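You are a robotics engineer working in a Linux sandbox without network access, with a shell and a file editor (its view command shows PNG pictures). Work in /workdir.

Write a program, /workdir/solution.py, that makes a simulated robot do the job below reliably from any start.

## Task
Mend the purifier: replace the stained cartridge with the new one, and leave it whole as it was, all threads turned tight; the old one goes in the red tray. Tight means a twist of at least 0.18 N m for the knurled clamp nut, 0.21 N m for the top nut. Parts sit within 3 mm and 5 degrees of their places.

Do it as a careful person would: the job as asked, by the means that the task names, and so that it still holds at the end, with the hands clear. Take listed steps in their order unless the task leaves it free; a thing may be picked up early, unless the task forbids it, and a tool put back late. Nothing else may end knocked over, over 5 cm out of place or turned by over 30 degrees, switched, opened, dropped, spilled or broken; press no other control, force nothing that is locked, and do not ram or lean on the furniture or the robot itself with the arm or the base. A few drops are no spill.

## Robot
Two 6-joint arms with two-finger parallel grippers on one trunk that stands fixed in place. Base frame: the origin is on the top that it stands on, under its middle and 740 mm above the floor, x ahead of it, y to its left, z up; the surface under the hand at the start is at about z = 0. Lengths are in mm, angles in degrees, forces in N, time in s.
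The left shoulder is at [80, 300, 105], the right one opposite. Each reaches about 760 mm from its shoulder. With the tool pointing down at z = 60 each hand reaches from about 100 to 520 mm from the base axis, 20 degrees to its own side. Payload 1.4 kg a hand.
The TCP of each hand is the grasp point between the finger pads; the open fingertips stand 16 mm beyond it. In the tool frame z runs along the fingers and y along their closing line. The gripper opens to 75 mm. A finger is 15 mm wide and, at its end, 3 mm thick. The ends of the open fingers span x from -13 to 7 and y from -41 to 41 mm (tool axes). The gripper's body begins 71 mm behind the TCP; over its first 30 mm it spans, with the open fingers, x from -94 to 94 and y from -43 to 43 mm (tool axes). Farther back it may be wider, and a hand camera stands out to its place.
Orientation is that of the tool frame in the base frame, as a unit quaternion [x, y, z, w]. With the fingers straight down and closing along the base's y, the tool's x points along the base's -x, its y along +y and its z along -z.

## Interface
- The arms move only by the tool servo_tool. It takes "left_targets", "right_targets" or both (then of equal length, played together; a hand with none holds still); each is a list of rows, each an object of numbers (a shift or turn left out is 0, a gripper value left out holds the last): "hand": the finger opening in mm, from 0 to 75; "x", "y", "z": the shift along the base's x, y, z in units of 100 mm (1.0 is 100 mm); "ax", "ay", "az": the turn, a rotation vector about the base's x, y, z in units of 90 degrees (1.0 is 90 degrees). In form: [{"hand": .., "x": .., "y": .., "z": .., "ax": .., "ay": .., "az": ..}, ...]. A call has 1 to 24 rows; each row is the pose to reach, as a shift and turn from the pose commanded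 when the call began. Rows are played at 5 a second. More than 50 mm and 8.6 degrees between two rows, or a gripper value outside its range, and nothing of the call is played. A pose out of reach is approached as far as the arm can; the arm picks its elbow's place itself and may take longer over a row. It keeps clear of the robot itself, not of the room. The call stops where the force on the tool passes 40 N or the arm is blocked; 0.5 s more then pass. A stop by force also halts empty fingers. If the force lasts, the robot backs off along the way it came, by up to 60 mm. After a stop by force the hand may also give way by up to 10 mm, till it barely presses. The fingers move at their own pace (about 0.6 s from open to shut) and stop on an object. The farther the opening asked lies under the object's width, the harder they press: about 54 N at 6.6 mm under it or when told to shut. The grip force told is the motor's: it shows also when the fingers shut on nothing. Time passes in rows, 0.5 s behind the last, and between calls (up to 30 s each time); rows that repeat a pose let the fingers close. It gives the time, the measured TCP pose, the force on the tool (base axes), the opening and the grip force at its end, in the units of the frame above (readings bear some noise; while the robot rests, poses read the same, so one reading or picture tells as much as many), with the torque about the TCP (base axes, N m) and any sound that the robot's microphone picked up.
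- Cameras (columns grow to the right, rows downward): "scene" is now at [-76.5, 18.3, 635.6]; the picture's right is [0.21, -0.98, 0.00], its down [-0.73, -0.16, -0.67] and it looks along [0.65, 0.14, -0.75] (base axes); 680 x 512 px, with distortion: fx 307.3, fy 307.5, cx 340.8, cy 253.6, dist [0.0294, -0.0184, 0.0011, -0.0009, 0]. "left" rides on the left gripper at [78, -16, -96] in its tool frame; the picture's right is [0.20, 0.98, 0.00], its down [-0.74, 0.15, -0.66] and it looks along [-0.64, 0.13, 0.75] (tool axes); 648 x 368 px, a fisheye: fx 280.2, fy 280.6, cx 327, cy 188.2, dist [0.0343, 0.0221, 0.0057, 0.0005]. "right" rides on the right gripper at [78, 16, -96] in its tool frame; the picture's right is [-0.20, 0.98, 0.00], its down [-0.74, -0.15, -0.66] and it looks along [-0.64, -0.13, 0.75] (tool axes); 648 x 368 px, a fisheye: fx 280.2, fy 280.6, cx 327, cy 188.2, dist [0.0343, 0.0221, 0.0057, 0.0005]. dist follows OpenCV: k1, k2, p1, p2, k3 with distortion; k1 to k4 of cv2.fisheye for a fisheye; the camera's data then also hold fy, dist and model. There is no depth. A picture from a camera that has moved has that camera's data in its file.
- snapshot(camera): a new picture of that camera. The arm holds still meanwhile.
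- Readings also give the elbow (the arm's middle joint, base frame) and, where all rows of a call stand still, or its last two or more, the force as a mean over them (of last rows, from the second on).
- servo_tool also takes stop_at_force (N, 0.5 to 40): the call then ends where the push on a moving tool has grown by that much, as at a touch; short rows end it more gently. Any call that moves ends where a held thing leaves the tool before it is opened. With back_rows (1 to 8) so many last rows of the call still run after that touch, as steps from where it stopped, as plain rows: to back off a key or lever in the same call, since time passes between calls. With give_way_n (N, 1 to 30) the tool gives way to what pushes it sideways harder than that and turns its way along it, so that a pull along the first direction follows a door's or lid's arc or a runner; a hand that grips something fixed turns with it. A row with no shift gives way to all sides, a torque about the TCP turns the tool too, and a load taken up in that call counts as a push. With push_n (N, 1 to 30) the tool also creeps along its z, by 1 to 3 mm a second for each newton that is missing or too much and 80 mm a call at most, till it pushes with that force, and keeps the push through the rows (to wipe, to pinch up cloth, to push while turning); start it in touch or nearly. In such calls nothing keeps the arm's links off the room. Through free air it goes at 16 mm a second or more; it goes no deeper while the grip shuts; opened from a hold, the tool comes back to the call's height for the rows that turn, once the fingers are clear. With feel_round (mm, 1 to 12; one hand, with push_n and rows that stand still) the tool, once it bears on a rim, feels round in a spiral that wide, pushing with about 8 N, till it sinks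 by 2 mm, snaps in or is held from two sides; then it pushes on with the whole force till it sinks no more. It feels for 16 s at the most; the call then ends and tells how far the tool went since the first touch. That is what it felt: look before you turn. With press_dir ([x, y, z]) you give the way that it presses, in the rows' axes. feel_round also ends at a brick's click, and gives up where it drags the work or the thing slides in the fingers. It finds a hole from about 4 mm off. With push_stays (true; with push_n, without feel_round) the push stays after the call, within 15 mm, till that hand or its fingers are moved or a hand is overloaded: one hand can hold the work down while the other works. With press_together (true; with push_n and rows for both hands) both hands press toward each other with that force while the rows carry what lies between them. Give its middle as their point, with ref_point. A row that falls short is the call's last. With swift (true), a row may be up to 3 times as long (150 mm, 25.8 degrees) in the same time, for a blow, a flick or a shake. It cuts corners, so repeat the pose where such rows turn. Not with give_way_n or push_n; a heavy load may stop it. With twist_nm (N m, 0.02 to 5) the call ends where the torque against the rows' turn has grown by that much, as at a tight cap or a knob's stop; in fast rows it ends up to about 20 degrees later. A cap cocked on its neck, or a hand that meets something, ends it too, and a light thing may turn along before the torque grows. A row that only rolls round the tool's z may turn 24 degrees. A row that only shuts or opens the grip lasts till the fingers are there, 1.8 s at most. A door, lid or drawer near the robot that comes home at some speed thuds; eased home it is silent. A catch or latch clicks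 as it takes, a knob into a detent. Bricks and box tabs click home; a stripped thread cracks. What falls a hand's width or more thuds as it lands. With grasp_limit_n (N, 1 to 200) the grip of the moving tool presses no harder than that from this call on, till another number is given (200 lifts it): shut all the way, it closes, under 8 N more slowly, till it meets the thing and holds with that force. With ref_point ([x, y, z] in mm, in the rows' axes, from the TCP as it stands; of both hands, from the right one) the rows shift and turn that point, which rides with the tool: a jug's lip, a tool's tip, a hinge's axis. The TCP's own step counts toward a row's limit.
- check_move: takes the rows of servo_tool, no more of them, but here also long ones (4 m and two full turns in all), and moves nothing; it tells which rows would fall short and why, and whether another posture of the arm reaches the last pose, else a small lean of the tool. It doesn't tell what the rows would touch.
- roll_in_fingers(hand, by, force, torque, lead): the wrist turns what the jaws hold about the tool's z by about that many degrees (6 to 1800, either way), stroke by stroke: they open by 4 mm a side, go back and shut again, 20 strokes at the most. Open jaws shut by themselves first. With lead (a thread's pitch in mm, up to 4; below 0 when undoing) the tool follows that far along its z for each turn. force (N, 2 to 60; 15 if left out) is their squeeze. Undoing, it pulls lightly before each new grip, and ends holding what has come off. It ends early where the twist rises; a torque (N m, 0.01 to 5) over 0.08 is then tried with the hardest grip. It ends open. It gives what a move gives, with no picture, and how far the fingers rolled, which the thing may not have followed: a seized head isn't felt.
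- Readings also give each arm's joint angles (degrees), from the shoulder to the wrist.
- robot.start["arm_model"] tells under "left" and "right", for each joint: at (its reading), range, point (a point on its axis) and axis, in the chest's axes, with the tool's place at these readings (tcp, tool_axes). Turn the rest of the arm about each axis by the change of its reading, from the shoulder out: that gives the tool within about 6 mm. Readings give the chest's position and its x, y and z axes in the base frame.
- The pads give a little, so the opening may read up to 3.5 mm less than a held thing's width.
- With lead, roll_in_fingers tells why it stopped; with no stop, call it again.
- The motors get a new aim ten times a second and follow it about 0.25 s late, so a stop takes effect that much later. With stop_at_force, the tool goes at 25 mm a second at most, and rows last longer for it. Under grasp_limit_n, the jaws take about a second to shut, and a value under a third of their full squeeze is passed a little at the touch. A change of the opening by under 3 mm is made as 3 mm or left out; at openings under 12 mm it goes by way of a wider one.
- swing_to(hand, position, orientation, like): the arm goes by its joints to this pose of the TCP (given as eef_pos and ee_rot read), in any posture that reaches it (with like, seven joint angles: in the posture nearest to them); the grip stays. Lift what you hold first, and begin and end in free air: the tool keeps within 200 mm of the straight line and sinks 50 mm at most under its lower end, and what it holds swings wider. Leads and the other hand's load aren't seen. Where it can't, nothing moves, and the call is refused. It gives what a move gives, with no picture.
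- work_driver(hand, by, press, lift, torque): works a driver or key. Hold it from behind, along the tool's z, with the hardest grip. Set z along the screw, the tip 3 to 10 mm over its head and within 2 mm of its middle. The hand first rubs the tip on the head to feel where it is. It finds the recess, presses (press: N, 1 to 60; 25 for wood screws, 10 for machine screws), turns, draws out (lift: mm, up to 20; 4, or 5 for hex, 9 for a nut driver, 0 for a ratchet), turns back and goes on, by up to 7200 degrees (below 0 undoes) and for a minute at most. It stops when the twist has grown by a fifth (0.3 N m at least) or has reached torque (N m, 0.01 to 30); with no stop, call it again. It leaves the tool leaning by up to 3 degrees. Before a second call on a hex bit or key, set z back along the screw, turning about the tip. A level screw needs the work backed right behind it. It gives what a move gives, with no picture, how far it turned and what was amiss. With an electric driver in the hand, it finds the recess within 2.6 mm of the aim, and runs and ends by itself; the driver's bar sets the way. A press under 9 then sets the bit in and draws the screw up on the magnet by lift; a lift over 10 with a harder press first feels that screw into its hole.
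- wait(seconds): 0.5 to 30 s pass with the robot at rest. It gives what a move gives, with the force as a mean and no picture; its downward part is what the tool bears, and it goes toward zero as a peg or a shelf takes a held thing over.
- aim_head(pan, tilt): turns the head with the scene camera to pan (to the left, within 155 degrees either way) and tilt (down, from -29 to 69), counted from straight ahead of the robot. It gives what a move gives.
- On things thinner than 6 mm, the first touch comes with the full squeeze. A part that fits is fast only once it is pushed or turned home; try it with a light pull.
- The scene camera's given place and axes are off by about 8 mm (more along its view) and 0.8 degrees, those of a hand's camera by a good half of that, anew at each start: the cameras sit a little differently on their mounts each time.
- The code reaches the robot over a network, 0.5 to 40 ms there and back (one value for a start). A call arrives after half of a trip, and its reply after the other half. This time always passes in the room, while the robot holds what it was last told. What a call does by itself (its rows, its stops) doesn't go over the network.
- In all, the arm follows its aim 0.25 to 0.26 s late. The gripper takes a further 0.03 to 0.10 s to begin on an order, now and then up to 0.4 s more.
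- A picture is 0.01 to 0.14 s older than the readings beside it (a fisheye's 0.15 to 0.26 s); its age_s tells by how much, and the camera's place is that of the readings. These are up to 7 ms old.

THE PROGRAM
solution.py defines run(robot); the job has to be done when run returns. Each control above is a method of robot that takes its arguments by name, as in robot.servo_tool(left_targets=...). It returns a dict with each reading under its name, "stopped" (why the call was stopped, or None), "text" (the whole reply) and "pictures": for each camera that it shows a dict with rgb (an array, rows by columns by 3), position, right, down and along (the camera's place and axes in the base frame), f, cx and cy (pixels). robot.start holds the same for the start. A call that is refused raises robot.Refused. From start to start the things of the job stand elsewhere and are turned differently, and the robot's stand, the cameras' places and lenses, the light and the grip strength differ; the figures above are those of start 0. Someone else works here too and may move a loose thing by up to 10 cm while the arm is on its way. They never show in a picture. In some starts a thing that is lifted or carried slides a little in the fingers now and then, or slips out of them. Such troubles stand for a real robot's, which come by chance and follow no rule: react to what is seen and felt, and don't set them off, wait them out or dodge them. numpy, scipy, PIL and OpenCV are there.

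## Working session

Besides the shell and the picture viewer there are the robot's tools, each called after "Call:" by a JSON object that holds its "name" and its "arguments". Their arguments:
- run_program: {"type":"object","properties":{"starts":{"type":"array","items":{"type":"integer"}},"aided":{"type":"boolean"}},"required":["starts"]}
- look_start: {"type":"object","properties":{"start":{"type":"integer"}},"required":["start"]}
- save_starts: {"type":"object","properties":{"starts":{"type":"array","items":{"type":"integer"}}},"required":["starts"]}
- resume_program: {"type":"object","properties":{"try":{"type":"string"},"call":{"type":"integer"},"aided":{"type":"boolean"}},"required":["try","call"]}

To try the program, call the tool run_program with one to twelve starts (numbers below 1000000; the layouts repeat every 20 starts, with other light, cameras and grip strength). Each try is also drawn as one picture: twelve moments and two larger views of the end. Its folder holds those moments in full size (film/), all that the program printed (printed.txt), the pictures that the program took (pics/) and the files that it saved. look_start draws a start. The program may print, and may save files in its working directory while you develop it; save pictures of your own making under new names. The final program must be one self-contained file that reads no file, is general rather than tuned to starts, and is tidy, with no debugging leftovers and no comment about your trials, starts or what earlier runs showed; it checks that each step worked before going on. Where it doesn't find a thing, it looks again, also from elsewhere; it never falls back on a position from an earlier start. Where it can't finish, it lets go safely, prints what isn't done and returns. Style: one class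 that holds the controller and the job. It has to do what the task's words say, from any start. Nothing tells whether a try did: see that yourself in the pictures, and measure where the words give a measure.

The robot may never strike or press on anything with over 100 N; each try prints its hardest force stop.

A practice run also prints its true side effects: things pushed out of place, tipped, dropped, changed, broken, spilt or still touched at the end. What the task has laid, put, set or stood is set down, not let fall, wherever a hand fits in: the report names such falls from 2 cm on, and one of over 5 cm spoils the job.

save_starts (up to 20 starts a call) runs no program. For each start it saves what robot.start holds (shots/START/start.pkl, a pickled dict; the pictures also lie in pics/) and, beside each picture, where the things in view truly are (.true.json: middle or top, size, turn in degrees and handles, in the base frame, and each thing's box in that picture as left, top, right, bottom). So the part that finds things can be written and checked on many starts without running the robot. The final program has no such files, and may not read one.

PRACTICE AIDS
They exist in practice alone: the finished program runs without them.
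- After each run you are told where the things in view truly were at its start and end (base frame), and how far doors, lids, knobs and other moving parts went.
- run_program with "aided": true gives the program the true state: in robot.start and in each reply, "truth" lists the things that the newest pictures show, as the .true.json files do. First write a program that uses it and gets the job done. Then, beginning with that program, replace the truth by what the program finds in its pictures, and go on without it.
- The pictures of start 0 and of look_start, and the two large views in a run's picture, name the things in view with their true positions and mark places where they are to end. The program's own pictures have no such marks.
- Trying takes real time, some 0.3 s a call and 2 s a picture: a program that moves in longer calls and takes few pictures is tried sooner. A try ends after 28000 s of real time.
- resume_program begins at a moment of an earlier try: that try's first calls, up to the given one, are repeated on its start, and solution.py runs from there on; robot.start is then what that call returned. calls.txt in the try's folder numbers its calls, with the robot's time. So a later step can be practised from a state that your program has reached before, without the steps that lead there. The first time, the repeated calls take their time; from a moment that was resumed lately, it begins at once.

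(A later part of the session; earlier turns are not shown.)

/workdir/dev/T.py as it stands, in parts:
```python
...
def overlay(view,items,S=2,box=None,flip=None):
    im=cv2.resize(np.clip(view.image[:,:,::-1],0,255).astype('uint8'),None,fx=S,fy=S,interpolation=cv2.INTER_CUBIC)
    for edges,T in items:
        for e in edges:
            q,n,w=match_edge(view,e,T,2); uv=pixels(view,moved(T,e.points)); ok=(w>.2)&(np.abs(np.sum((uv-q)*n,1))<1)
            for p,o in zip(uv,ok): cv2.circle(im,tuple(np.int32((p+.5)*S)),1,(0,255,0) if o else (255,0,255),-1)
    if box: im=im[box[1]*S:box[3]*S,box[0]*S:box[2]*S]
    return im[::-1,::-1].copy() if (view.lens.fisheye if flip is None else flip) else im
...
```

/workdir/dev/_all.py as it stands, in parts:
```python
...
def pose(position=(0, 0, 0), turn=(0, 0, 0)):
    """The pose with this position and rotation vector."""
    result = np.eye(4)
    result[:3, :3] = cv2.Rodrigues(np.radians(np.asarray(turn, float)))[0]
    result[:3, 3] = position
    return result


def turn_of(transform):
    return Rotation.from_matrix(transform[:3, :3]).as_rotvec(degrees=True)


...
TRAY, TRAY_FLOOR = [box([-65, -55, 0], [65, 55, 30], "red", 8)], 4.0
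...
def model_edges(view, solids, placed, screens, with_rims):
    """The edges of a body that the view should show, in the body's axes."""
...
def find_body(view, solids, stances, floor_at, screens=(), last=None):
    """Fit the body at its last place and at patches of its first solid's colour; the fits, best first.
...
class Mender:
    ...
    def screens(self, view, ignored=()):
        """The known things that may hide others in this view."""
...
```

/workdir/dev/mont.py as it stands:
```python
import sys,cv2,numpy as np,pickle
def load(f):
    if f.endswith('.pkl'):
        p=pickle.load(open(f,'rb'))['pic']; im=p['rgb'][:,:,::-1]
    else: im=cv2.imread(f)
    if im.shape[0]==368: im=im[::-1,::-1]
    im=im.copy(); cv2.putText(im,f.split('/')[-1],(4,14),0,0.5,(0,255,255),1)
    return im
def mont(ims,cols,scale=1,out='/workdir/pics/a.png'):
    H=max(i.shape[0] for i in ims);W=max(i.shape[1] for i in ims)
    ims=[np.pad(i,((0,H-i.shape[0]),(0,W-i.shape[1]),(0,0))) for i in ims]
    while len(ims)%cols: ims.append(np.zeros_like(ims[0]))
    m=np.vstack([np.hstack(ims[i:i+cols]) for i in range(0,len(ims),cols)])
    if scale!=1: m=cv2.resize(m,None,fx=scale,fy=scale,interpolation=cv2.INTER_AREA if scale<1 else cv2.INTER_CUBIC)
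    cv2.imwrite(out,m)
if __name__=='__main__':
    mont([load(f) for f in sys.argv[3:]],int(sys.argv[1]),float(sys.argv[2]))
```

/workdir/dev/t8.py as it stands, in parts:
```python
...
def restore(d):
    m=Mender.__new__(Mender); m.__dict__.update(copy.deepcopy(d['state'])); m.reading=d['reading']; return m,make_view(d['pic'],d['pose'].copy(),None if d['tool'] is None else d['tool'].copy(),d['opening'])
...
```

```bash
cd /workdir/src; cat i_job.py j_run.py; cd ../dev; cat dbg.py r2.py ed.py build.py T.py t8.py t10.py; ls
```

```text
    # ------------------------------------------------------------ the job

    def find_dropped(self):
        """Look where a part that left the fingers has got to."""
        name, hand, left_at = self.dropped.name, self.dropped.hand, self.dropped.pose
        self.set_fingers(hand, wide_for(name))
        if name in self.stack:
            self.stack.remove(name)
            self.above_seat = 0.0
        if norm(left_at[:2, 3] - self.purifier[:2, 3]) < 40:
            self.leave_rod(hand)
            view = self.look(hand)
            self.sight_purifier(hand, view)
            if self.spot_on_rod(name, view):
                self.stack.append(name)
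        if name not in self.stack and not self.spot_part(name, self.look(hand)):
            self.seek_part(name)
        self.dropped = None

    def lies_in_tray(self, name):
        return name in self.loose and np.all(np.abs(inv(self.tray) @ self.loose[name])[:2, 3] < [48, 38])

    def step(self):
        """Do what the state of the job asks for next; False when nothing is left."""
        old, new = "old cartridge", "new cartridge"
        if not self.surveyed:
            self.survey()
        elif self.dropped:
            self.find_dropped()
        elif self.held and self.held.name in self.stack:
            self.let_go(0)
        elif self.held and self.held.name == old:
            self.discard()
        elif self.held:
            self.park()
        elif old in self.stack and tilt_of(self.loose[new]) > 45:
            self.stand_up(new, self.on_rod(new))
        elif self.stack[-1:] == [old]:
            self.pull_off(old, self.in_tray(old))
        elif old in self.stack or self.retried in self.stack[len(self.fitted):]:
            self.pull_off(self.stack[-1])
        elif not self.lies_in_tray(old):
            self.pick_up(old, self.in_tray(old))
        elif self.fitted != ORDER:
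            self.put_on(ORDER[len(self.fitted)])
        else:
            return False
        return True

    def mend(self):
        setbacks = 0
        while setbacks < MOST_SETBACKS:
            try:
                if not self.step():
                    break
            except (RuntimeError, self.robot.Refused) as trouble:
                print(f"Setback: {trouble}.")
                setbacks += 1
        self.finish()

    def finish(self):
        """Set down what is still held, take the hands clear and tell what is left undone."""
        try:
            if self.held and self.held.name not in self.stack:
                self.park()
        except (RuntimeError, self.robot.Refused) as trouble:
            print(f"Setback: {trouble}.")
        for hand in HANDS:
            try:
                if self.held and self.held.hand == hand:
                    if self.held.name not in self.stack:
                        self.slide(hand, lifted(self.tool(hand), -self.underside() - 3), 10, stop_at_force=8)
                    self.let_go(30)
                self.rest(hand)
            except (RuntimeError, self.robot.Refused) as trouble:
                print(f"The {hand} hand is not clear: {trouble}.")
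        undone = [f"the {name} is not fitted" for name in ORDER if name not in self.fitted]
        if not self.lies_in_tray("old cartridge"):
            undone.append("the old cartridge is not in the red tray")
        print("Not done: " + "; ".join(undone) + "." if undone else "The purifier is mended.")


def run(robot):
    Mender(robot).mend()


# ---------------- development harness
import pickle, time, base64, sys, traceback
T0=time.time()
np.set_printoptions(precision=1, suppress=True, linewidth=190)
MOST_SETBACKS=4
class Dev(Mender):
    n=0; shots=0; log=None; tag=''
    def say(self,*a,show=False):
        if self.log is None: self.log=open('log.txt','w')
        line=f"[{self.n} t{self.reading['clock']:.0f}] "+' '.join(str(np.round(x,2)) if isinstance(x,(float,np.floating)) else str(x) for x in a)
        self.log.write(line+'\n'); self.log.flush()
        if show: print(line)
    def call(self,control,**k):
        r=Mender.call(self,control,**k); self.n+=1
        extra={a:b for a,b in r.items() if not a.startswith(('stops so far','left_','right_','chest','head','text','clock','stopped','truth','pictures','taken','left joints','right joints'))}
        if r.get('stopped') or extra: self.say('  !',control,r.get('stopped'),extra)
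        return r
    def state(self): return {k:v for k,v in self.__dict__.items() if k not in('robot','log','reading')}
    def checkpoint(self,tag):
        pickle.dump(self.state(),open(f'state{self.n}.pkl','wb')); self.say('checkpoint',tag)
    def look(self,camera):
        v=Mender.look(self,camera); p=self.reading['pictures'][camera]
        pickle.dump(dict(pic=p,camera=camera,pose=v.pose,tool=v.tool,opening=v.opening,state=self.state(),reading={a:b for a,b in self.reading.items() if a!='pictures'}),open(f'v{self.n}.pkl','wb'))
        return v
    def sight_purifier(self,hand,view):
        a=view.tool.copy(); p=self.purifier; ok=Mender.sight_purifier(self,hand,view); self.say('  sight',hand,ok,view.tool[:3,3]-a[:3,3],turn_of(view.tool@inv(a)),LAST[0],'drift',(self.purifier-p)[:2,3],round(turn_of(self.purifier@inv(p))[2],1)); return ok
    def measure_grip(self,view):
        a=view.tool@self.held.grip; ok=Mender.measure_grip(self,view); b=view.tool@self.held.grip
        self.say('  grip',self.held.name,ok,(b[:3,3]-a[:3,3])@pose(turn=[0,0,heading_of(view.tool)])[:3,:3],turn_of(b@inv(a))@view.tool[:3,:3],LAST[0],'w',view.opening); return ok
    def spot_part(self,name,view):
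        ok=Mender.spot_part(self,name,view); self.say('  spot',name,ok,self.loose[name][:3,3] if ok else '',self.loose[name][:3,2] if ok else '',LAST[1]); return ok
    def spot_tray(self,view):
        ok=Mender.spot_tray(self,view); self.say('  spot tray',ok,self.tray[:3,3] if ok else '',LAST[1]); return ok
    def brief(self,tag,hand,show=False):
        l=self.reading; T=self.tool(hand); o=self.purifier[:3,3]
        at=(T@self.held.grip)[:3,3]-o-UP*PARTS[self.held.name].height/2 if self.held else moved(T,GRIP_POINT)-o
        self.say(tag,at,'hd',round(heading_of(T),1),'F',l[hand+'_ft_force'],'T',l[hand+'_ft_torque'],'w',l[hand+'_gripper_width'],show=show)
    def turn(self,nut,heading,*a,**k):
        r=Mender.turn(self,nut,heading,*a,**k); self.brief(f'  turn {nut.turned:.0f} h{nut.height:.1f} {a} {r}',self.held.hand); return r
    def regrip(self,nut,heading):
        try: Mender.regrip(self,nut,heading)
        finally: self.brief('  regrip',self.held.hand)
    def bottom(self):
        T=self.tool(self.held.hand); return (moved(T@self.held.grip,[0,0,-PARTS[self.held.name].height/2])-self.purifier[:3,3])@pose(turn=[0,0,heading_of(T)])[:3,:3]
    def play(self,hand,targets,*a,**k):
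        r=Mender.play(self,hand,targets,*a,**k); who=sys._getframe(1).f_code.co_name
        if who in('lower_on_rod','bring_over_rod') and self.held:
            F=np.array(self.reading[hand+'_ft_force'])@pose(turn=[0,0,heading_of(self.tool(hand))])[:3,:3]
            self.say('    '+('hover' if who[0]=='b' else 'RUB' if len(targets)>3 else 'down'),self.held.name,self.bottom(),'F',F)
        return r
    def lower_on_rod(self,heading,rest):
        n=self.n; Mender.lower_on_rod(self,heading,rest); self.say('  GATE',self.held.name,rest,'calls',self.n-n,self.bottom())
    def spot_on_rod(self,name,view):
        ok=Mender.spot_on_rod(self,name,view); self.say('  on rod',name,ok,self.above_seat,LAST[0]); return ok
    def step(self):
        self.checkpoint(f'stack {self.stack[-1:]} held {self.held and self.held.name} fitted {len(self.fitted)} wall {time.time()-T0:.0f}')
        try: return Mender.step(self)
        except Exception as e:
            self.say('SETBACK',repr(e),[f'{f.name}:{f.lineno}' for f in traceback.extract_tb(e.__traceback__)][1:],show=True); raise
    def press_down(self,hand,*a):
        r=Mender.press_down(self,hand,*a); self.brief(f'  press {r:.1f}',hand); return r
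    def shut(self,hand,name,grip):
        self.brief('  before shut '+name,hand); Mender.shut(self,hand,name,grip); self.brief('  shut',hand)
    def travel(self,hand,goal,opening=None):
        Mender.travel(self,hand,goal,opening); T=self.tool(hand); self.say('  travel',hand,goal[:3,3],'hd',round(heading_of(T)),'pitch',round(np.degrees(np.arcsin(-T[2,0]))),'miss',T[:3,3]-goal[:3,3],'w',self.opening(hand))
LAST=['','']
_fit_edges,_find_body=fit_edges,find_body
def fit_edges(*a,**k):
    f=_fit_edges(*a,**k); LAST[0]=f's{f.support:.2f} n{f.count}'; return f
def find_body(*a,**k):
    f=_find_body(*a,**k); LAST[1]=[f'{x.score:.2f}/{x.support:.2f}' for x in f]; return f
def make(robot):
    m=Dev(robot)
    if STATE:
        s=pickle.loads(base64.b64decode(STATE)); m.__dict__.update(s)
    return m
def run(robot):
    m=make(robot)
    try: m.mend()
    except Exception: m.say(traceback.format_exc()[-700:],show=True)
    m.say('END fitted',len(m.fitted),f'wall {time.time()-T0:.0f}',show=True)
def sub(f,a,b,count=1):
    s=open(f).read(); assert s.count(a)>=1,(f,a); open(f,'w').write(s.replace(a,b,count))
def between(f,a,b,new):
    s=open(f).read(); i=s.index(a); j=s.index(b,i) if b else len(s); open(f,'w').write(s[:i]+new+s[j:])
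A,B,C,D,E,F,G,H,I=['/workdir/src/'+n+'.py' for n in 'a_head b_things c_vision d_find e_arm f_class g_handle h_rod i_job'.split()]
X='/workdir/dev/dbg.py'
"build.py [experiment.py [state.pkl]] -> solution.py"
import sys,glob,base64,pickle
src=''.join(open(f).read() for f in sorted(glob.glob('/workdir/src/[a-z]_*.py')))
if len(sys.argv)>1:
    st=''
    if len(sys.argv)>2:
        d=pickle.load(open(sys.argv[2],'rb')); d=d.get('state',d); st=base64.b64encode(pickle.dumps(d)).decode()
    src+=open('/workdir/dev/dbg.py').read()+f'\nSTATE={st!r}\n'+open(sys.argv[1]).read()
compile(src,'solution.py','exec'); open('/workdir/solution.py','w').write(src); print(len(src.splitlines()),'lines')
"offline helpers on top of the sources"
import sys,pickle,glob,json,os,time
src=''.join(open(f).read() for f in sorted(glob.glob('/workdir/src/[a-z]_*.py')))
exec(compile(src,'/workdir/dev/_all.py','exec')); open('/workdir/dev/_all.py','w').write(src)
np.set_printoptions(precision=2, suppress=True, linewidth=170)
from mont import mont
def readpose(l,h):
    T=pose(l[h+'_eef_pos']); T[:3,:3]=Rotation.from_quat(l[h+'_ee_rot']).as_matrix(); return T
def overlay(view,items,S=2,box=None,flip=None):
    im=cv2.resize(np.clip(view.image[:,:,::-1],0,255).astype('uint8'),None,fx=S,fy=S,interpolation=cv2.INTER_CUBIC)
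    for edges,T in items:
        for e in edges:
            q,n,w=match_edge(view,e,T,2); uv=pixels(view,moved(T,e.points)); ok=(w>.2)&(np.abs(np.sum((uv-q)*n,1))<1)
            for p,o in zip(uv,ok): cv2.circle(im,tuple(np.int32((p+.5)*S)),1,(0,255,0) if o else (255,0,255),-1)
    if box: im=im[box[1]*S:box[3]*S,box[0]*S:box[2]*S]
    return im[::-1,::-1].copy() if (view.lens.fisheye if flip is None else flip) else im
PAL=dict(table=(40,70,110),wood=(120,200,200),white=(255,255,255),black=(0,0,0),blue=(255,0,0),slate=(255,255,0),orange=(0,140,255),brass=(0,255,0),red=(0,0,255))
def classes(view):
    im=sum(view.colours[k][...,None]*np.array(PAL.get(k,(255,0,255))) for k in view.colours).astype('uint8')
    return im[::-1,::-1].copy() if view.lens.fisheye else im
from T import *
import re,copy
def restore(d):
    m=Mender.__new__(Mender); m.__dict__.update(copy.deepcopy(d['state'])); m.reading=d['reading']; return m,make_view(d['pic'],d['pose'].copy(),None if d['tool'] is None else d['tool'].copy(),d['opening'])
if __name__=='__main__':
  res={}
  for s in (0,1,4,6,9,11,13,16):
    L=open(f'/workdir/runs/016_start{s}/log.txt').read().splitlines(); seen=set()
    for i,l in enumerate(L):
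        g=re.match(r'\[(\d+) t\d+\]\s+before shut ([a-z ]+) \[\s*(\S+)\s+(\S+)',l)
        if g and abs(float(g[3]))<5 and abs(float(g[4]))<5 and g[2] not in seen:
            name=g[2]; seen.add(name); n=int(g[1])
            while not os.path.exists(f'/workdir/runs/016_start{s}/v{n}.pkl'): n-=1
            d=pickle.load(open(f'/workdir/runs/016_start{s}/v{n}.pkl','rb')); m,v=restore(d); hand=d['camera']
            st=m.stack; m.stack=st[:-1] if name not in('housing',) else st
            ok=m.sight_purifier(hand,v); size=PARTS[name]
            seat=m.purifier@pose((size.seat+size.height/2)*UP)
            f=fit_body(v,size.solids,seat,spread([4,4,4],1),[(m.purifier,FRAME)],reaches=(9,6,4,3,2,2))
            R=pose(turn=[0,0,heading_of(v.tool)])[:3,:3]; e=(f.pose[:3,3]-seat[:3,3])@R
            res.setdefault(name,[]).append(e); print(s,n,name,hand,ok,e,turn_of(f.pose@inv(seat))@R,round(f.support,2),f.count)
  for k,e in res.items(): print(k,np.median(e,0),np.std(e,0))
"re-run every logged spot_part offline"
from t8 import *
import T as TT
runs=sys.argv[1]; names=sys.argv[2].split(',')
for dd in sorted(glob.glob(f'/workdir/runs/{runs}')):
    k=0
    for l in open(dd+'/log.txt'):
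        g=re.match(r'\[(\d+) t\d+\]\s+spot ([a-z ]+) (True|False)',l)
        if g and g[2] in names and k<5:
            k+=1
            d=pickle.load(open(f'{dd}/v{g[1]}.pkl','rb')); m,v=restore(d); name=g[2]; last=m.loose.get(name)
            ok=m.spot_part(name,v); fits=find_body(v,PARTS[name].solids,stances_of(name),m.floor_at,m.screens(v,[name]),last)
            print(dd[-11:],g[1],d['camera'],name,g[3],ok,(m.loose[name][:3,3]-last[:3,3]) if last is not None else '',round(tilt_of(m.loose[name])),[f'{x.score:.2f}/{x.support:.2f}' for x in fits],flush=True)
T.py
_all.py
base.py
build.py
dbg.py
e0.pkl
e1.py
e2.py
e3.py
e4.py
e5.py
e6.py
e7.py
e8.py
ed.py
f1.py
fake.py
fing.pkl
fing.py
kin.py
mont.py
r1.py
r2.py
r3.py
t1.py
t10.py
t2.py
t3.py
t4.py
t5.py
t6.py
t7.py
t8.py
t9.py
vis.py
x2.py
```

```bash
cd /workdir/runs; ls 017_start23 | head -30; grep -v "^\[.*regrip\|  turn " 017_start23/log.txt | cut -c1-220 | sed -n '1,75p'
```

```text
calls.txt
film
film.png
log.txt
pics
printed.txt
solution.py
state0.pkl
state108.pkl
state115.pkl
state154.pkl
state164.pkl
state175.pkl
state181.pkl
state192.pkl
state204.pkl
state214.pkl
state227.pkl
state25.pkl
state50.pkl
state90.pkl
state98.pkl
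v101.pkl
v103.pkl
v108.pkl
v110.pkl
v117.pkl
v119.pkl
v13.pkl
v15.pkl
[0 t0] checkpoint stack ['top nut'] held None fitted 0 wall 0
[3 t4]   travel left [268.6 336.7 196.3] hd 10 pitch 16 miss [ 0.4 -0.4  1.1] w 75.1
[11 t10]   travel right [ 268.6 -336.7  196.3] hd -10 pitch 16 miss [0.7 1.2 1.4] w 75.1
[19 t12]   spot tray True [ 292.4 -206.6    0. ] ['0.96/0.91', '0.96/0.87', '0.54/0.30']
[19 t12]   spot new cartridge True [400.3 272.9  23. ] [-1. -0.  0.] ['0.80/0.86', '0.79/0.86', '0.32/0.38', '0.30/0.34', '0.19/0.27']
[20 t17]   travel left [175.  122.2 196.3] hd -57 pitch 16 miss [-0.9 -0.2 -0.7] w 59.8
[21 t17]   sight left 198 [-6.4  0.8  0.4] [ 0.6 -0.9 -0.8] s0.75 n198 drift [0. 0.] 0.0
[22 t20]   travel left [268.6 336.7 196.3] hd 10 pitch 16 miss [-1.  -0.4  0.4] w 75.1
[23 t23]   travel right [153.2  -5.9 195.9] hd 72 pitch 22 miss [ 1.1  0.4 -0.3] w 59.8
[24 t23]   sight right 234 [-12.6   7.7   1.8] [-0.  -1.9 -0.2] s0.89 n234 drift [0. 0.] 0.0
[25 t27]   travel right [ 268.6 -336.7  196.3] hd -10 pitch 16 miss [-0.6 -1.3  0.3] w 75.1
[25 t27] checkpoint stack ['top nut'] held None fitted 0 wall 46
[26 t30]   travel left [375.8 272.   75.6] hd 2 pitch 38 miss [ 1.9 -0.1  1.9] w 63.9
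[27 t30]   spot new cartridge True [396.  276.3  18.3] [-1. -0.  0.] ['0.84/0.90', '0.84/0.90', '0.84/0.90', '0.22/0.28', '0.16/0.21']
[33 t36]   spot new cartridge True [396.4 275.7  18.4] [-1. -0.  0.] ['0.71/0.67', '0.71/0.66', '0.45/0.32']
[35 t38]   before shut new cartridge [190.1 171.8  20. ] hd 2.7 F [-0.4, -0.2, -0.4] T [0.0, -0.03, 0.03] w 63.9
[36 t40]   shut [209.  172.6 -17.5] hd 2.6 F [-0.7, -0.7, -0.9] T [0.01, -0.05, 0.04] w 37.7
[38 t41]   grip new cartridge True [0.1 0.  1. ] [ 0.5 -0.   0.5] s0.81 n119 w 37.7
[40 t47]   travel left [340.5 334.4 105.6] hd -82 pitch -52 miss [1.  0.8 0.5] w 37.7
[41 t47]   grip new cartridge True [-6.9  0.5 -1.5] [-0.1 10.6 -0.1] s0.50 n56 w 37.7
[42 t49]   travel left [322.  392.8 108.9] hd -69 pitch -42 miss [-0.3 -1.  -0.2] w 37.7
[43 t49]   grip new cartridge True [-4.6 -0.2  1.2] [0.1 7.7 0.1] s0.56 n61 w 37.7
[44 t52]   travel left [286.1 454.3 109.1] hd -39 pitch -34 miss [1.  1.2 0.8] w 37.7
[45 t52]   grip new cartridge True [10.2 -0.   3.3] [ -0.3 -17.3  -0.3] s0.67 n100 w 37.7
[48 t55]   ! servo_tool None {'left hand out of reach, approached as far as the arm can': 'row 1 (row 1: joint 4 at its end (1 is at the shoulder); short by 5.0 mm and 1.0 degrees)'}
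[49 t56]   press 4.7 [ 91.2 357.2   4.7] hd -39.1 F [-1.4, -0.1, 1.5] T [0.01, 0.03, 0.03] w 37.7
[50 t57] SETBACK RuntimeError("the left hand can't reach") ['step:1531', 'stand_up:1284', 'park:1263', 'set_down:1248', 'let_go:1205', 'slide:762', 'play:1626', 'play:737']
[50 t57] checkpoint stack ['top nut'] held None fitted 0 wall 119
[53 t63]   travel left [185.5 106.1 180.1] hd -57 pitch 20 miss [-0.1 -0.6  2. ] w 53.7
[54 t63]   sight left 175 [ 0.1  0.3 -0.5] [ 0.1  0.1 -0.1] s0.81 n175 drift [0. 0.] 0.0
[56 t64]   sight left 218 [-0.1  0.1 -0.3] [ 0.  -0.1  0. ] s0.82 n218 drift [0. 0.] 0.0
[57 t65]   before shut top nut [  0.1  -0.4 147.7] hd -57.1 F [0.0, 0.2, 0.5] T [0.0, 0.05, -0.03] w 53.7
[58 t66]   shut [  0.2  -0.6 134.2] hd -57.1 F [1.1, 0.5, 0.2] T [-0.17, 0.4, -0.04] w 30.9
[90 t145]   grip top nut True [ 2.4  0.4 -0.6] [ 0.  -0.5 -0. ] s1.00 n35 w 30.9
[90 t145] checkpoint stack ['housing'] held top nut fitted 0 wall 333
[91 t149]   travel left [354.6 122.8  56.7] hd -31 pitch 19 miss [-1.5 -1.7 -0.5] w 30.9
[92 t149]   grip top nut True [ 0.7  0.4 -0.4] [ 0.2 -0.4 -0.1] s1.00 n33 w 30.9
[96 t153]   press -2.2 [172.8  16.6  -2.2] hd -30.9 F [-0.1, 1.2, 2.3] T [0.01, 0.04, -0.01] w 30.9
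[98 t156] checkpoint stack ['housing'] held None fitted 0 wall 354
[100 t160]   travel left [185.1 106.6 171.6] hd -57 pitch 26 miss [-1.   0.8 -0.4] w 74.8
[101 t160]   sight left 178 [ 0.3  0.1 -0.2] [-0.1  0.5 -0. ] s0.85 n178 drift [-0.7 -0.3] 0.1
[103 t161]   sight left 275 [ 0.3  0.5 -0.9] [-0.1  0.1 -0.1] s0.86 n275 drift [-0.2 -0.4] 0.2
[105 t164]   before shut housing [  0.2   0.  115.6] hd -57.2 F [-0.9, 1.6, -0.6] T [-0.06, 0.0, -0.02] w 74.8
[106 t165]   shut [ 0.4  0.5 23.7] hd -57.2 F [-0.4, -0.2, -0.3] T [-0.01, -0.02, -0.03] w 55.8
[108 t168]   grip housing True [ 0.4 -0.1 -0.2] [0.4 0.9 0.7] s0.82 n167 w 55.8
[108 t168] checkpoint stack ['clamp nut'] held housing fitted 0 wall 377
[109 t172]   travel left [394.6 359.1 147.7] hd 10 pitch 27 miss [-0.7 -0.8  0.8] w 55.8
[110 t172]   grip housing True [-0.5  0.1  0.1] [ 0.5 -0.4 -0.1] s0.92 n188 w 55.8
[113 t176]   press -1.4 [212.9 257.1  -1.4] hd 10.2 F [0.3, 0.8, 4.0] T [-0.02, 0.23, -0.01] w 55.8
[115 t179] checkpoint stack ['clamp nut'] held None fitted 0 wall 398
[116 t183]   travel left [184.6 105.5 172.1] hd -57 pitch 20 miss [0.2 1.  2.3] w 47.9
[117 t183]   sight left 266 [-0.4 -0.3 -0.5] [-0.1 -0.2  0.1] s0.78 n266 drift [0.3 0.2] -0.3
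[119 t185]   sight left 361 [-0.2  0.1 -0.3] [-0.  -0.2 -0. ] s0.76 n361 drift [ 0.1 -0.1] 0.1
[121 t187]   before shut clamp nut [ -0.1  -0.2 118.3] hd -57.4 F [-0.2, 0.6, -0.7] T [0.0, -0.01, 0.01] w 47.9
[122 t188]   shut [ -0.1  -0.1 106.3] hd -57.4 F [-0.5, -1.5, 0.1] T [0.18, -0.12, 0.09] w 24.8
[154 t273]   grip clamp nut True [ 2.2  0.4 -0.5] [-0.1 -0.6  0. ] s0.98 n57 w 24.8
[154 t273] checkpoint stack ['disc'] held clamp nut fitted 0 wall 600
[156 t278]   travel left [394.2 201.3  52.6] hd -17 pitch 19 miss [-0.3 -0.2  0.3] w 24.8
[157 t278]   grip clamp nut True [ 0.3  0.1 -0.2] [-0.1 -0.6  0. ] s0.97 n57 w 24.8
[162 t284]   press -1.5 [214.9  95.7  -1.5] hd -16.5 F [1.0, -0.2, 3.5] T [-0.02, 0.08, -0.05] w 24.8
[164 t286] checkpoint stack ['disc'] held None fitted 0 wall 625
[165 t290]   travel left [185.  105.7 172.1] hd -57 pitch 20 miss [-0.5 -1.5  2.5] w 61.9
[166 t290]   sight left 225 [ 0.3 -0.6 -0.5] [-0.1 -0.1 -0.2] s0.77 n225 drift [-0.7  1.6] 1.6
[169 t293]   sight left 353 [ 0.4  0.3 -0.3] [-0.  -0.1 -0.1] s0.76 n353 drift [-0.3 -0.2] 0.1
[172 t296]   before shut disc [ -0.4  -0.5 105.8] hd -57.4 F [0.4, -0.2, 0.0] T [-0.01, 0.05, -0.02] w 61.9
[173 t297]   shut [-0.8 -0.4 93.5] hd -57.1 F [0.0, 0.4, -0.3] T [0.0, 0.04, -0.01] w 38.8
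[175 t299]   grip disc True [0.3 0.5 0.5] [ 0.1  0.8 -0. ] s0.86 n76 w 38.8
[175 t299] checkpoint stack ['old cartridge'] held disc fitted 0 wall 647
[176 t303]   travel left [139.7 -75.8  49.5] hd -93 pitch 21 miss [1.3 1.2 2. ] w 38.8
[177 t303]   grip disc True [ 0. -0.  0.] [ 0.1 -0.2 -0. ] s0.97 n85 w 38.8
[179 t305]   press 3.4 [ -46.  -184.     3.4] hd -93.2 F [-0.9, 1.9, 3.5] T [0.01, 0.03, -0.02] w 38.8
[181 t308] checkpoint stack ['old cartridge'] held None fitted 0 wall 662
[183 t313]   travel left [182.3 107.2 171.1] hd -42 pitch 32 miss [-1.   0.4 -0.3] w 64.6
[184 t313]   sight left 189 [-0.5 -0.6  0.7] [-0.1 -0.  -0.1] s0.90 n189 drift [0.4 0.4] 0.2
[187 t316]   sight left 340 [ 0.6  0.2 -0.2] [-0.3 -0.1 -0. ] s0.71 n340 drift [-0.3 -0.2] 0.0
```

View /workdir/runs/017_start23/film.png

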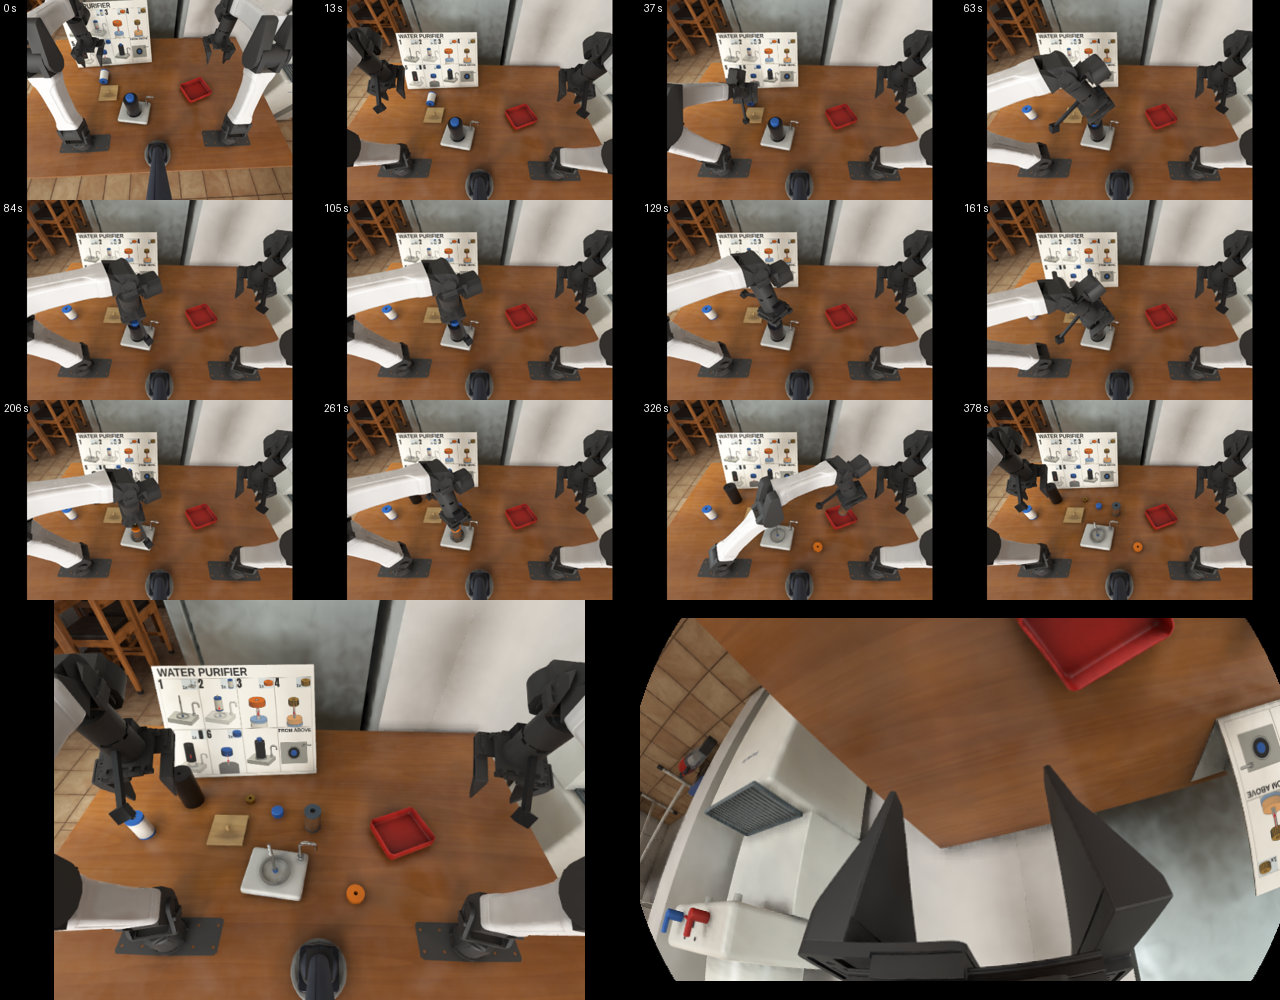

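```bash
cd /workdir/runs; grep -v "^\[.*regrip\|  turn " 017_start23/log.txt | cut -c1-220 | sed -n '76,140p'
```

```text
[189 t318]   before shut old cartridge [ 0.2  0.3 80. ] hd -42.4 F [-1.0, 0.9, -0.5] T [0.02, -0.01, 0.01] w 64.6
[190 t319]   shut [ 0.1 -0.6 25.4] hd -42.4 F [-0.5, 0.6, 0.8] T [0.0, 0.0, 0.02] w 40.1
[192 t322]   grip old cartridge True [-0.7  0.1 -0.8] [ 0.5  0.9 -0.2] s0.70 n145 w 40.1
[192 t322] checkpoint stack [] held old cartridge fitted 0 wall 684
[194 t326]   travel left [ 291.3 -202.   120.9] hd -81 pitch 33 miss [ 0.  -0.2 -1.6] w 40.1
[195 t326]   grip old cartridge True [ 0.1  0.  -0. ] [-0.1  0.1 -0.1] s0.76 n158 w 40.1
[195 t326]   spot tray True [ 307.8 -242.4   -0. ] ['0.93/0.91', '0.74/0.99', '0.68/0.42', '0.65/0.76']
[198 t332]   travel left [319.7  44.8 107.9] hd -90 pitch 33 miss [-0.3 -0.  -0.2] w 40.1
[199 t332]   grip old cartridge True [ 0.5  0.  -0.2] [ 0.1  0.2 -0.2] s0.72 n147 w 40.1
[202 t336]   press -1.0 [133.8 -64.5  -1. ] hd -90.0 F [-0.8, 0.3, 2.8] T [0.17, 0.07, 0.0] w 40.1
[204 t339] checkpoint stack [] held None fitted 0 wall 715
[206 t342]   travel left [319.9  45.5 105. ] hd -90 pitch 44 miss [0.2 0.  0.8] w 64.3
[207 t342]   spot old cartridge True [321.2  39.2  33.4] [0. 0. 1.] ['0.56/0.71', '0.18/0.10', '0.18/0.06']
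[209 t344]   spot old cartridge True [320.4  39.1  33. ] [0. 0. 1.] ['0.62/0.68']
[211 t346]   before shut old cartridge [133.6 -64.6  53.7] hd -90.3 F [-0.8, -0.1, 0.2] T [0.0, 0.02, 0.03] w 64.3
[212 t347]   shut [133.3 -64.9  -2.2] hd -90.1 F [-0.1, 0.7, 0.5] T [0.02, 0.01, 0.0] w 40.5
[214 t349]   grip old cartridge True [ 1.4  0.6 -0.3] [ 0.3  2.5 -0. ] s0.71 n142 w 40.5
[214 t349] checkpoint stack [] held old cartridge fitted 0 wall 732
[215 t351]   travel left [ 307.9 -233.9  118.9] hd -95 pitch 46 miss [-0.1  1.4  1. ] w 40.5
[216 t351]   grip old cartridge True [-0.1 -0.   0.1] [0.1 0.2 0.1] s0.69 n137 w 40.5
[216 t351]   spot tray False  ['0.50/0.86', '0.50/0.86', '0.50/0.86', '0.39/0.67']
[217 t351]   spot tray True [ 292.1 -206.1    0. ] ['0.89/0.70', '0.89/0.68', '0.70/0.51', '0.46/0.31']
[219 t355]   travel left [ 288.  -198.8  118.8] hd -65 pitch 47 miss [ 0.4 -0.3  0.4] w 40.1
[220 t355]   grip old cartridge True [-0.8 -0.   0.2] [-0.2  0.   0. ] s0.77 n132 w 40.1
[220 t355]   spot tray True [ 314.4 -242.9   -0. ] ['0.89/0.80', '0.73/0.57', '0.58/0.91', '0.44/0.18']
[222 t359]   travel left [ 314.4 -235.2  118.6] hd -95 pitch 47 miss [ 1.1 -1.   0.6] w 40.1
[223 t359]   grip old cartridge True [ 0.8  0.  -0.3] [ 0.2 -0.1  0. ] s0.69 n137 w 40.1
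[223 t359]   spot tray False  ['0.46/0.87', '0.46/0.88', '0.29/0.22', '0.29/0.11']
[224 t359]   spot tray True [ 292.3 -206.2    0. ] ['0.91/0.81', '0.91/0.81', '0.77/0.60', '0.27/0.16']
[226 t362]   travel left [ 288.2 -198.8  118.9] hd -65 pitch 47 miss [-0.5  0.7 -0.4] w 40.1
[227 t362]   grip old cartridge True [-0.6 -0.1  0.2] [-0.2  0.4  0.4] s0.79 n132 w 40.1
[227 t362]   spot tray True [ 314.9 -243.6   -0. ] ['0.88/0.86', '0.88/0.86', '0.61/0.82', '0.52/0.40']
[227 t362] SETBACK RuntimeError('the old cartridge could not be set in the tray') ['step:1527', 'discard:1319']
[227 t362] checkpoint stack [] held old cartridge fitted 0 wall 762
[227 t362] SETBACK RuntimeError('no hand can take the old cartridge to its place') ['step:1527', 'discard:1310', 'hand_for:1271']
[227 t362] checkpoint stack [] held old cartridge fitted 0 wall 763
[227 t362] SETBACK RuntimeError('no hand can take the old cartridge to its place') ['step:1527', 'discard:1310', 'hand_for:1271']
[229 t368]   travel left [319.9  28.  105.6] hd -92 pitch 47 miss [-1.7 -1.2  0.5] w 40.1
[230 t368]   grip old cartridge True [ 0.6  0.1 -0.2] [ 0.3 -0.4 -0.5] s0.72 n143 w 40.1
[233 t372]   press -1.3 [135.1 -83.2  -1.2] hd -92.2 F [0.3, -0.2, 2.4] T [0.19, 0.03, 0.02] w 40.1
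[236 t378]   travel left [268.6 336.7 196.3] hd 10 pitch 16 miss [-0.3 -2.   0.7] w 75.1
[236 t378] END fitted 0 wall 784
```

```bash
cd /workdir; cat runs/017_start23/printed.txt | tail -20; ls shots shots/3 shots/3/pics; cat shots/3/pics/*scene*.true.json | head -80
```

```text
[50 t57] SETBACK RuntimeError("the left hand can't reach") ['step:1531', 'stand_up:1284', 'park:1263', 'set_down:1248', 'let_go:1205', 'slide:762', 'play:1626', 'play:737']
Setback: the left hand can't reach.
[227 t362] SETBACK RuntimeError('the old cartridge could not be set in the tray') ['step:1527', 'discard:1319']
Setback: the old cartridge could not be set in the tray.
[227 t362] SETBACK RuntimeError('no hand can take the old cartridge to its place') ['step:1527', 'discard:1310', 'hand_for:1271']
Setback: no hand can take the old cartridge to its place.
[227 t362] SETBACK RuntimeError('no hand can take the old cartridge to its place') ['step:1527', 'discard:1310', 'hand_for:1271']
Setback: no hand can take the old cartridge to its place.
Not done: the new cartridge is not fitted; the disc is not fitted; the clamp nut is not fitted; the housing is not fitted; the top nut is not fitted; the old cartridge is not in the red tray.
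[236 t378] END fitted 0 wall 784
shots:
0
1
10
11
12
13
14
15
16
17
18
19
2
3
4
5
6
7
8
9

shots/3:
pics
start.pkl

shots/3/pics:
000_left.json
000_left.png
000_left.true.json
000_right.json
000_right.png
000_right.true.json
000_scene.json
000_scene.png
000_scene.true.json
{"time_s": 0.0, "things": [{"name": "purifier foot", "centre": [191.0, 89.0, 72.0], "size": [160.0, 110.0, 144.0], "yaw": -99.0, "tilt": 0, "foot_top_z": [0.0, 144.0], "box": [269, 269, 347, 328]}, {"name": "new cartridge", "centre": [404.0, 274.0, 19.0], "size": [42.0, 42.0, 70.0], "yaw": 93.0, "tilt": 90, "foot_top_z": [-8.0, 47.0], "box": [238, 211, 258, 240]}, {"name": "purifier housing", "centre": [193.0, 101.0, 79.0], "size": [58.0, 58.0, 110.0], "yaw": -99.0, "tilt": 0, "foot_top_z": [24.0, 134.0], "box": [284, 261, 317, 309]}, {"name": "top nut", "centre": [193.0, 101.0, 143.0], "size": [32.0, 32.0, 18.0], "yaw": -99.0, "tilt": 0, "foot_top_z": [134.0, 152.0], "box": [289, 263, 307, 281]}, {"name": "scrap", "top": [306.0, -205.0, 4.0], "size": [124.0, 104.0], "yaw": -68.0}, {"name": "spare board", "centre": [310.0, 240.0, 10.0], "size": [90.0, 90.0, 20.0], "yaw": -90.0, "tilt": 0, "foot_top_z": [0.0, 20.0], "box": [233, 243, 275, 275]}, {"name": "red tray", "centre": [306.0, -205.0, 15.0], "size": [130.0, 110.0, 30.0], "yaw": -68.0, "tilt": 0, "foot_top_z": [0.0, 30.0], "box": [399, 235, 466, 289]}, {"name": "purifier leaflet", "centre": [599.0, 234.0, 133.0], "size": [420.0, 193.0, 265.0], "yaw": -85.0, "tilt": 0, "foot_top_z": [0.0, 265.0], "box": [179, 80, 344, 206]}]}
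```

```bash
cd /workdir/dev; cat > u1.py <<'E'
from t8 import *
ims=[]
for n in (195,216,217,220):
    d=pickle.load(open(f'/workdir/runs/017_start23/v{n}.pkl','rb')); m,v=restore(d)
    old=m.tray
    fits=find_body(v,TRAY,[pose(turn=[0,0,y]) for y in range(0,180,15)],m.floor_at,m.screens(v),m.tray)
    f=fits[0]; print(n,f.pose[:3,3],turn_of(f.pose),f.score,f.support, v.pose[:3,3])
    ims.append(overlay(v,[(model_edges(v,TRAY,f.pose,m.screens(v),True),f.pose)],S=1))
    cv2.imwrite(f'/tmp/i{n}.png',ims[-1])
E
python u1.py; python mont.py 2 1 /tmp/i195.png /tmp/i216.png /tmp/i220.png /tmp/i217.png
```

```text
195 [ 307.8  -242.47  -12.65] [ 0.15 -0.33 20.75] 0.9290840029716492 0.9130434782608695 [250.78 -88.72 159.3 ]
216 [ 305.45 -243.97  -11.34] [-0.   -0.15 22.33] 0.5051062252238219 0.8701298701298701 [ 298.22 -106.31  130.87]
217 [ 292.11 -206.14    2.05] [ -0.18  -0.21 111.67] 0.8852092623710632 0.6981132075471698 [-78.4   0.1 630.3]
220 [ 314.37 -242.9    -8.75] [ 0.08  0.73 21.36] 0.8874797224998474 0.813953488372093 [216.97 -94.53 129.49]
```

View /workdir/pics/a.png

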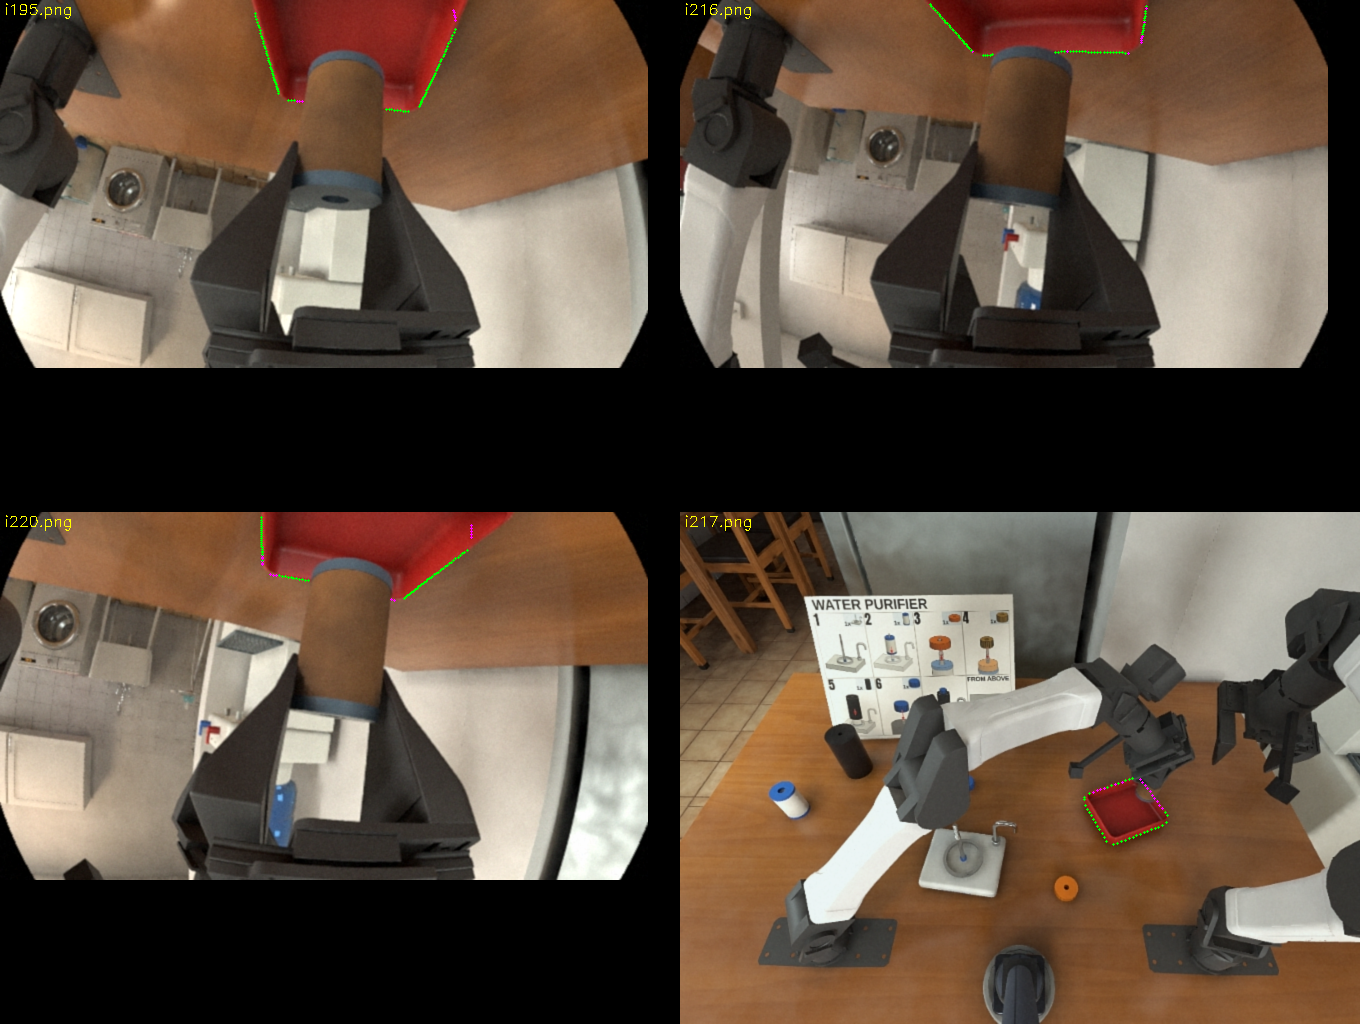

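```bash
cd /workdir/runs; grep -v "^\[.*regrip\|  turn " 017_start28/log.txt | cut -c1-200 | grep -v "sight\|shut" | sed -n '1,70p'
```

```text
[0 t0] checkpoint stack ['top nut'] held None fitted 0 wall 0
[3 t4]   travel left [268.5 336.9 196.3] hd 10 pitch 16 miss [-0.8  0.2  2.2] w 74.9
[11 t10]   travel right [ 268.5 -336.5  196.3] hd -10 pitch 16 miss [0.1 1.1 1.8] w 74.9
[19 t13]   spot tray True [ 300.5 -121.3    0. ] ['0.93/0.94', '0.93/0.91', '0.93/0.91']
[19 t13]   spot new cartridge True [335.8 430.4  23. ] [ 0.2 -1.   0. ] ['0.67/0.68', '0.64/0.68', '0.48/0.48', '0.44/0.40', '0.28/0.38']
[21 t18]   travel left [304.5 185.2 196.1] hd -25 pitch 20 miss [ 2.1 -0.2  1. ] w 60.0
[24 t21]   travel left [268.5 336.9 196.3] hd 10 pitch 16 miss [0.1 0.5 0.7] w 74.9
[26 t25]   travel right [263.  -44.8 195.8] hd 51 pitch 24 miss [0.3 0.5 0.1] w 60.0
[28 t28]   travel right [ 268.5 -336.5  196.3] hd -10 pitch 16 miss [ 0.4  2.  -0.4] w 74.9
[28 t28] checkpoint stack ['top nut'] held None fitted 0 wall 45
[29 t33]   travel left [340.9 408.4  77.2] hd -77 pitch -42 miss [-1.9  0.   0.1] w 63.8
[30 t33]   spot new cartridge True [332.2 430.2  25.6] [ 0.3 -1.   0. ] ['0.90/0.95', '0.90/0.95', '0.90/0.94', '0.90/0.94', '0.90/0.94']
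[34 t37]   spot new cartridge True [330.8 431.1  24.7] [ 0.3 -1.   0. ] ['0.91/0.76', '0.91/0.76', '0.91/0.75', '0.91/0.76', '0.91/0.75']
[40 t44]   grip new cartridge True [ 0.9  0.9 -1.9] [-1.   0.3  1.1] s0.82 n129 w 38.4
[43 t51]   travel left [212.1  66.5 102.7] hd -41 pitch 49 miss [ 0.5 -0.3 -0.6] w 38.4
[44 t51]   grip new cartridge True [ 0.1 -0.1 -0.2] [-0.1 -0.1  0.2] s0.82 n131 w 38.4
[48 t56]   press 3.9 [-184.8  -81.1    4.2] hd -41.3 F [-0.1, 1.8, 2.5] T [0.15, 0.07, -0.07] w 38.4
[50 t58] checkpoint stack ['top nut'] held None fitted 0 wall 111
[51 t61]   travel left [404.1 138.4 180.1] hd -25 pitch 21 miss [-0.3  0.7  1.7] w 54.3
[93 t151]   grip top nut True [ 0.4  0.3 -2. ] [ 0.1 -0.6 -0. ] s0.90 n35 w 30.8
[93 t151] checkpoint stack ['housing'] held top nut fitted 0 wall 348
[94 t156]   travel left [257.2 477.   58.1] hd 42 pitch 19 miss [1.1 1.1 1.3] w 30.8
[95 t156]   grip top nut True [ 1.3  0.5 -0.7] [ 0.1 -0.4 -0.1] s1.00 n38 w 30.8
[99 t161]   press 0.1 [-147.   344.4    0.1] hd 42.4 F [-0.6, -0.7, 3.9] T [-0.05, 0.07, 0.06] w 30.8
[101 t164] checkpoint stack ['housing'] held None fitted 0 wall 369
[102 t169]   travel left [403.5 138.7 171.6] hd -25 pitch 26 miss [0.3 0.3 0.6] w 74.9
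[111 t178]   grip housing True [ 1.   0.2 -0. ] [0.3 0.4 0.1] s0.73 n152 w 57.0
[111 t178] checkpoint stack ['clamp nut'] held housing fitted 0 wall 394
[112 t182]   travel left [414.3 319.3 147.6] hd 3 pitch 26 miss [-0.1  0.  -0.1] w 57.0
[113 t182]   grip housing True [-0.1  0.1  0. ] [-0.  -0.2  0.4] s0.76 n156 w 57.0
[118 t188]   press 0.4 [ 14.5 183.9   0.4] hd 3.2 F [-1.6, -0.4, 0.4] T [0.03, 0.1, 0.05] w 57.0
[120 t190] checkpoint stack ['clamp nut'] held None fitted 0 wall 414
[121 t193]   travel left [404.1 138.4 172.1] hd -25 pitch 20 miss [-0.1  1.6  1.6] w 47.9
[161 t286]   grip clamp nut True [ 2.3  0.5 -3.4] [-0.  -0.3  0. ] s0.95 n57 w 23.2
[161 t286] checkpoint stack ['disc'] held clamp nut fitted 0 wall 617
[162 t290]   travel left [139.7 -34.   55.4] hd -92 pitch 20 miss [ 0.5 -1.1  0.7] w 23.2
[163 t290]   grip clamp nut True [2.3 0.1 5.5] [ 0.2 31.8 -0.2] s0.71 n40 w 23.2
[167 t296]   press 13.9 [-264.4 -187.1   14.6] hd -91.6 F [-0.8, 7.0, 18.8] T [1.36, 0.02, -0.02] w 23.2
[168 t297] SETBACK RuntimeError('there is no room to set the clamp nut down') ['step:1529', 'park:1266']
[168 t297] checkpoint stack ['disc'] held clamp nut fitted 0 wall 642
[168 t297] SETBACK RuntimeError('there is no room to set the clamp nut down') ['step:1529', 'park:1266']
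[168 t297] checkpoint stack ['disc'] held clamp nut fitted 0 wall 644
[168 t297] SETBACK RuntimeError('there is no room to set the clamp nut down') ['step:1529', 'park:1266']
[168 t297] checkpoint stack ['disc'] held clamp nut fitted 0 wall 646
[168 t297] SETBACK RuntimeError('there is no room to set the clamp nut down') ['step:1529', 'park:1266']
[169 t306]   ! servo_tool stopped in row 2 (left hand): the force on the tool changed by as much as was asked; the commanded pose now lies on the row's line, as far along as the tool got {}
[173 t313]   travel left [268.5 336.9 196.3] hd 10 pitch 16 miss [ 0.3 -0.2  0.9] w 74.9
[173 t313] END fitted 0 wall 672
```

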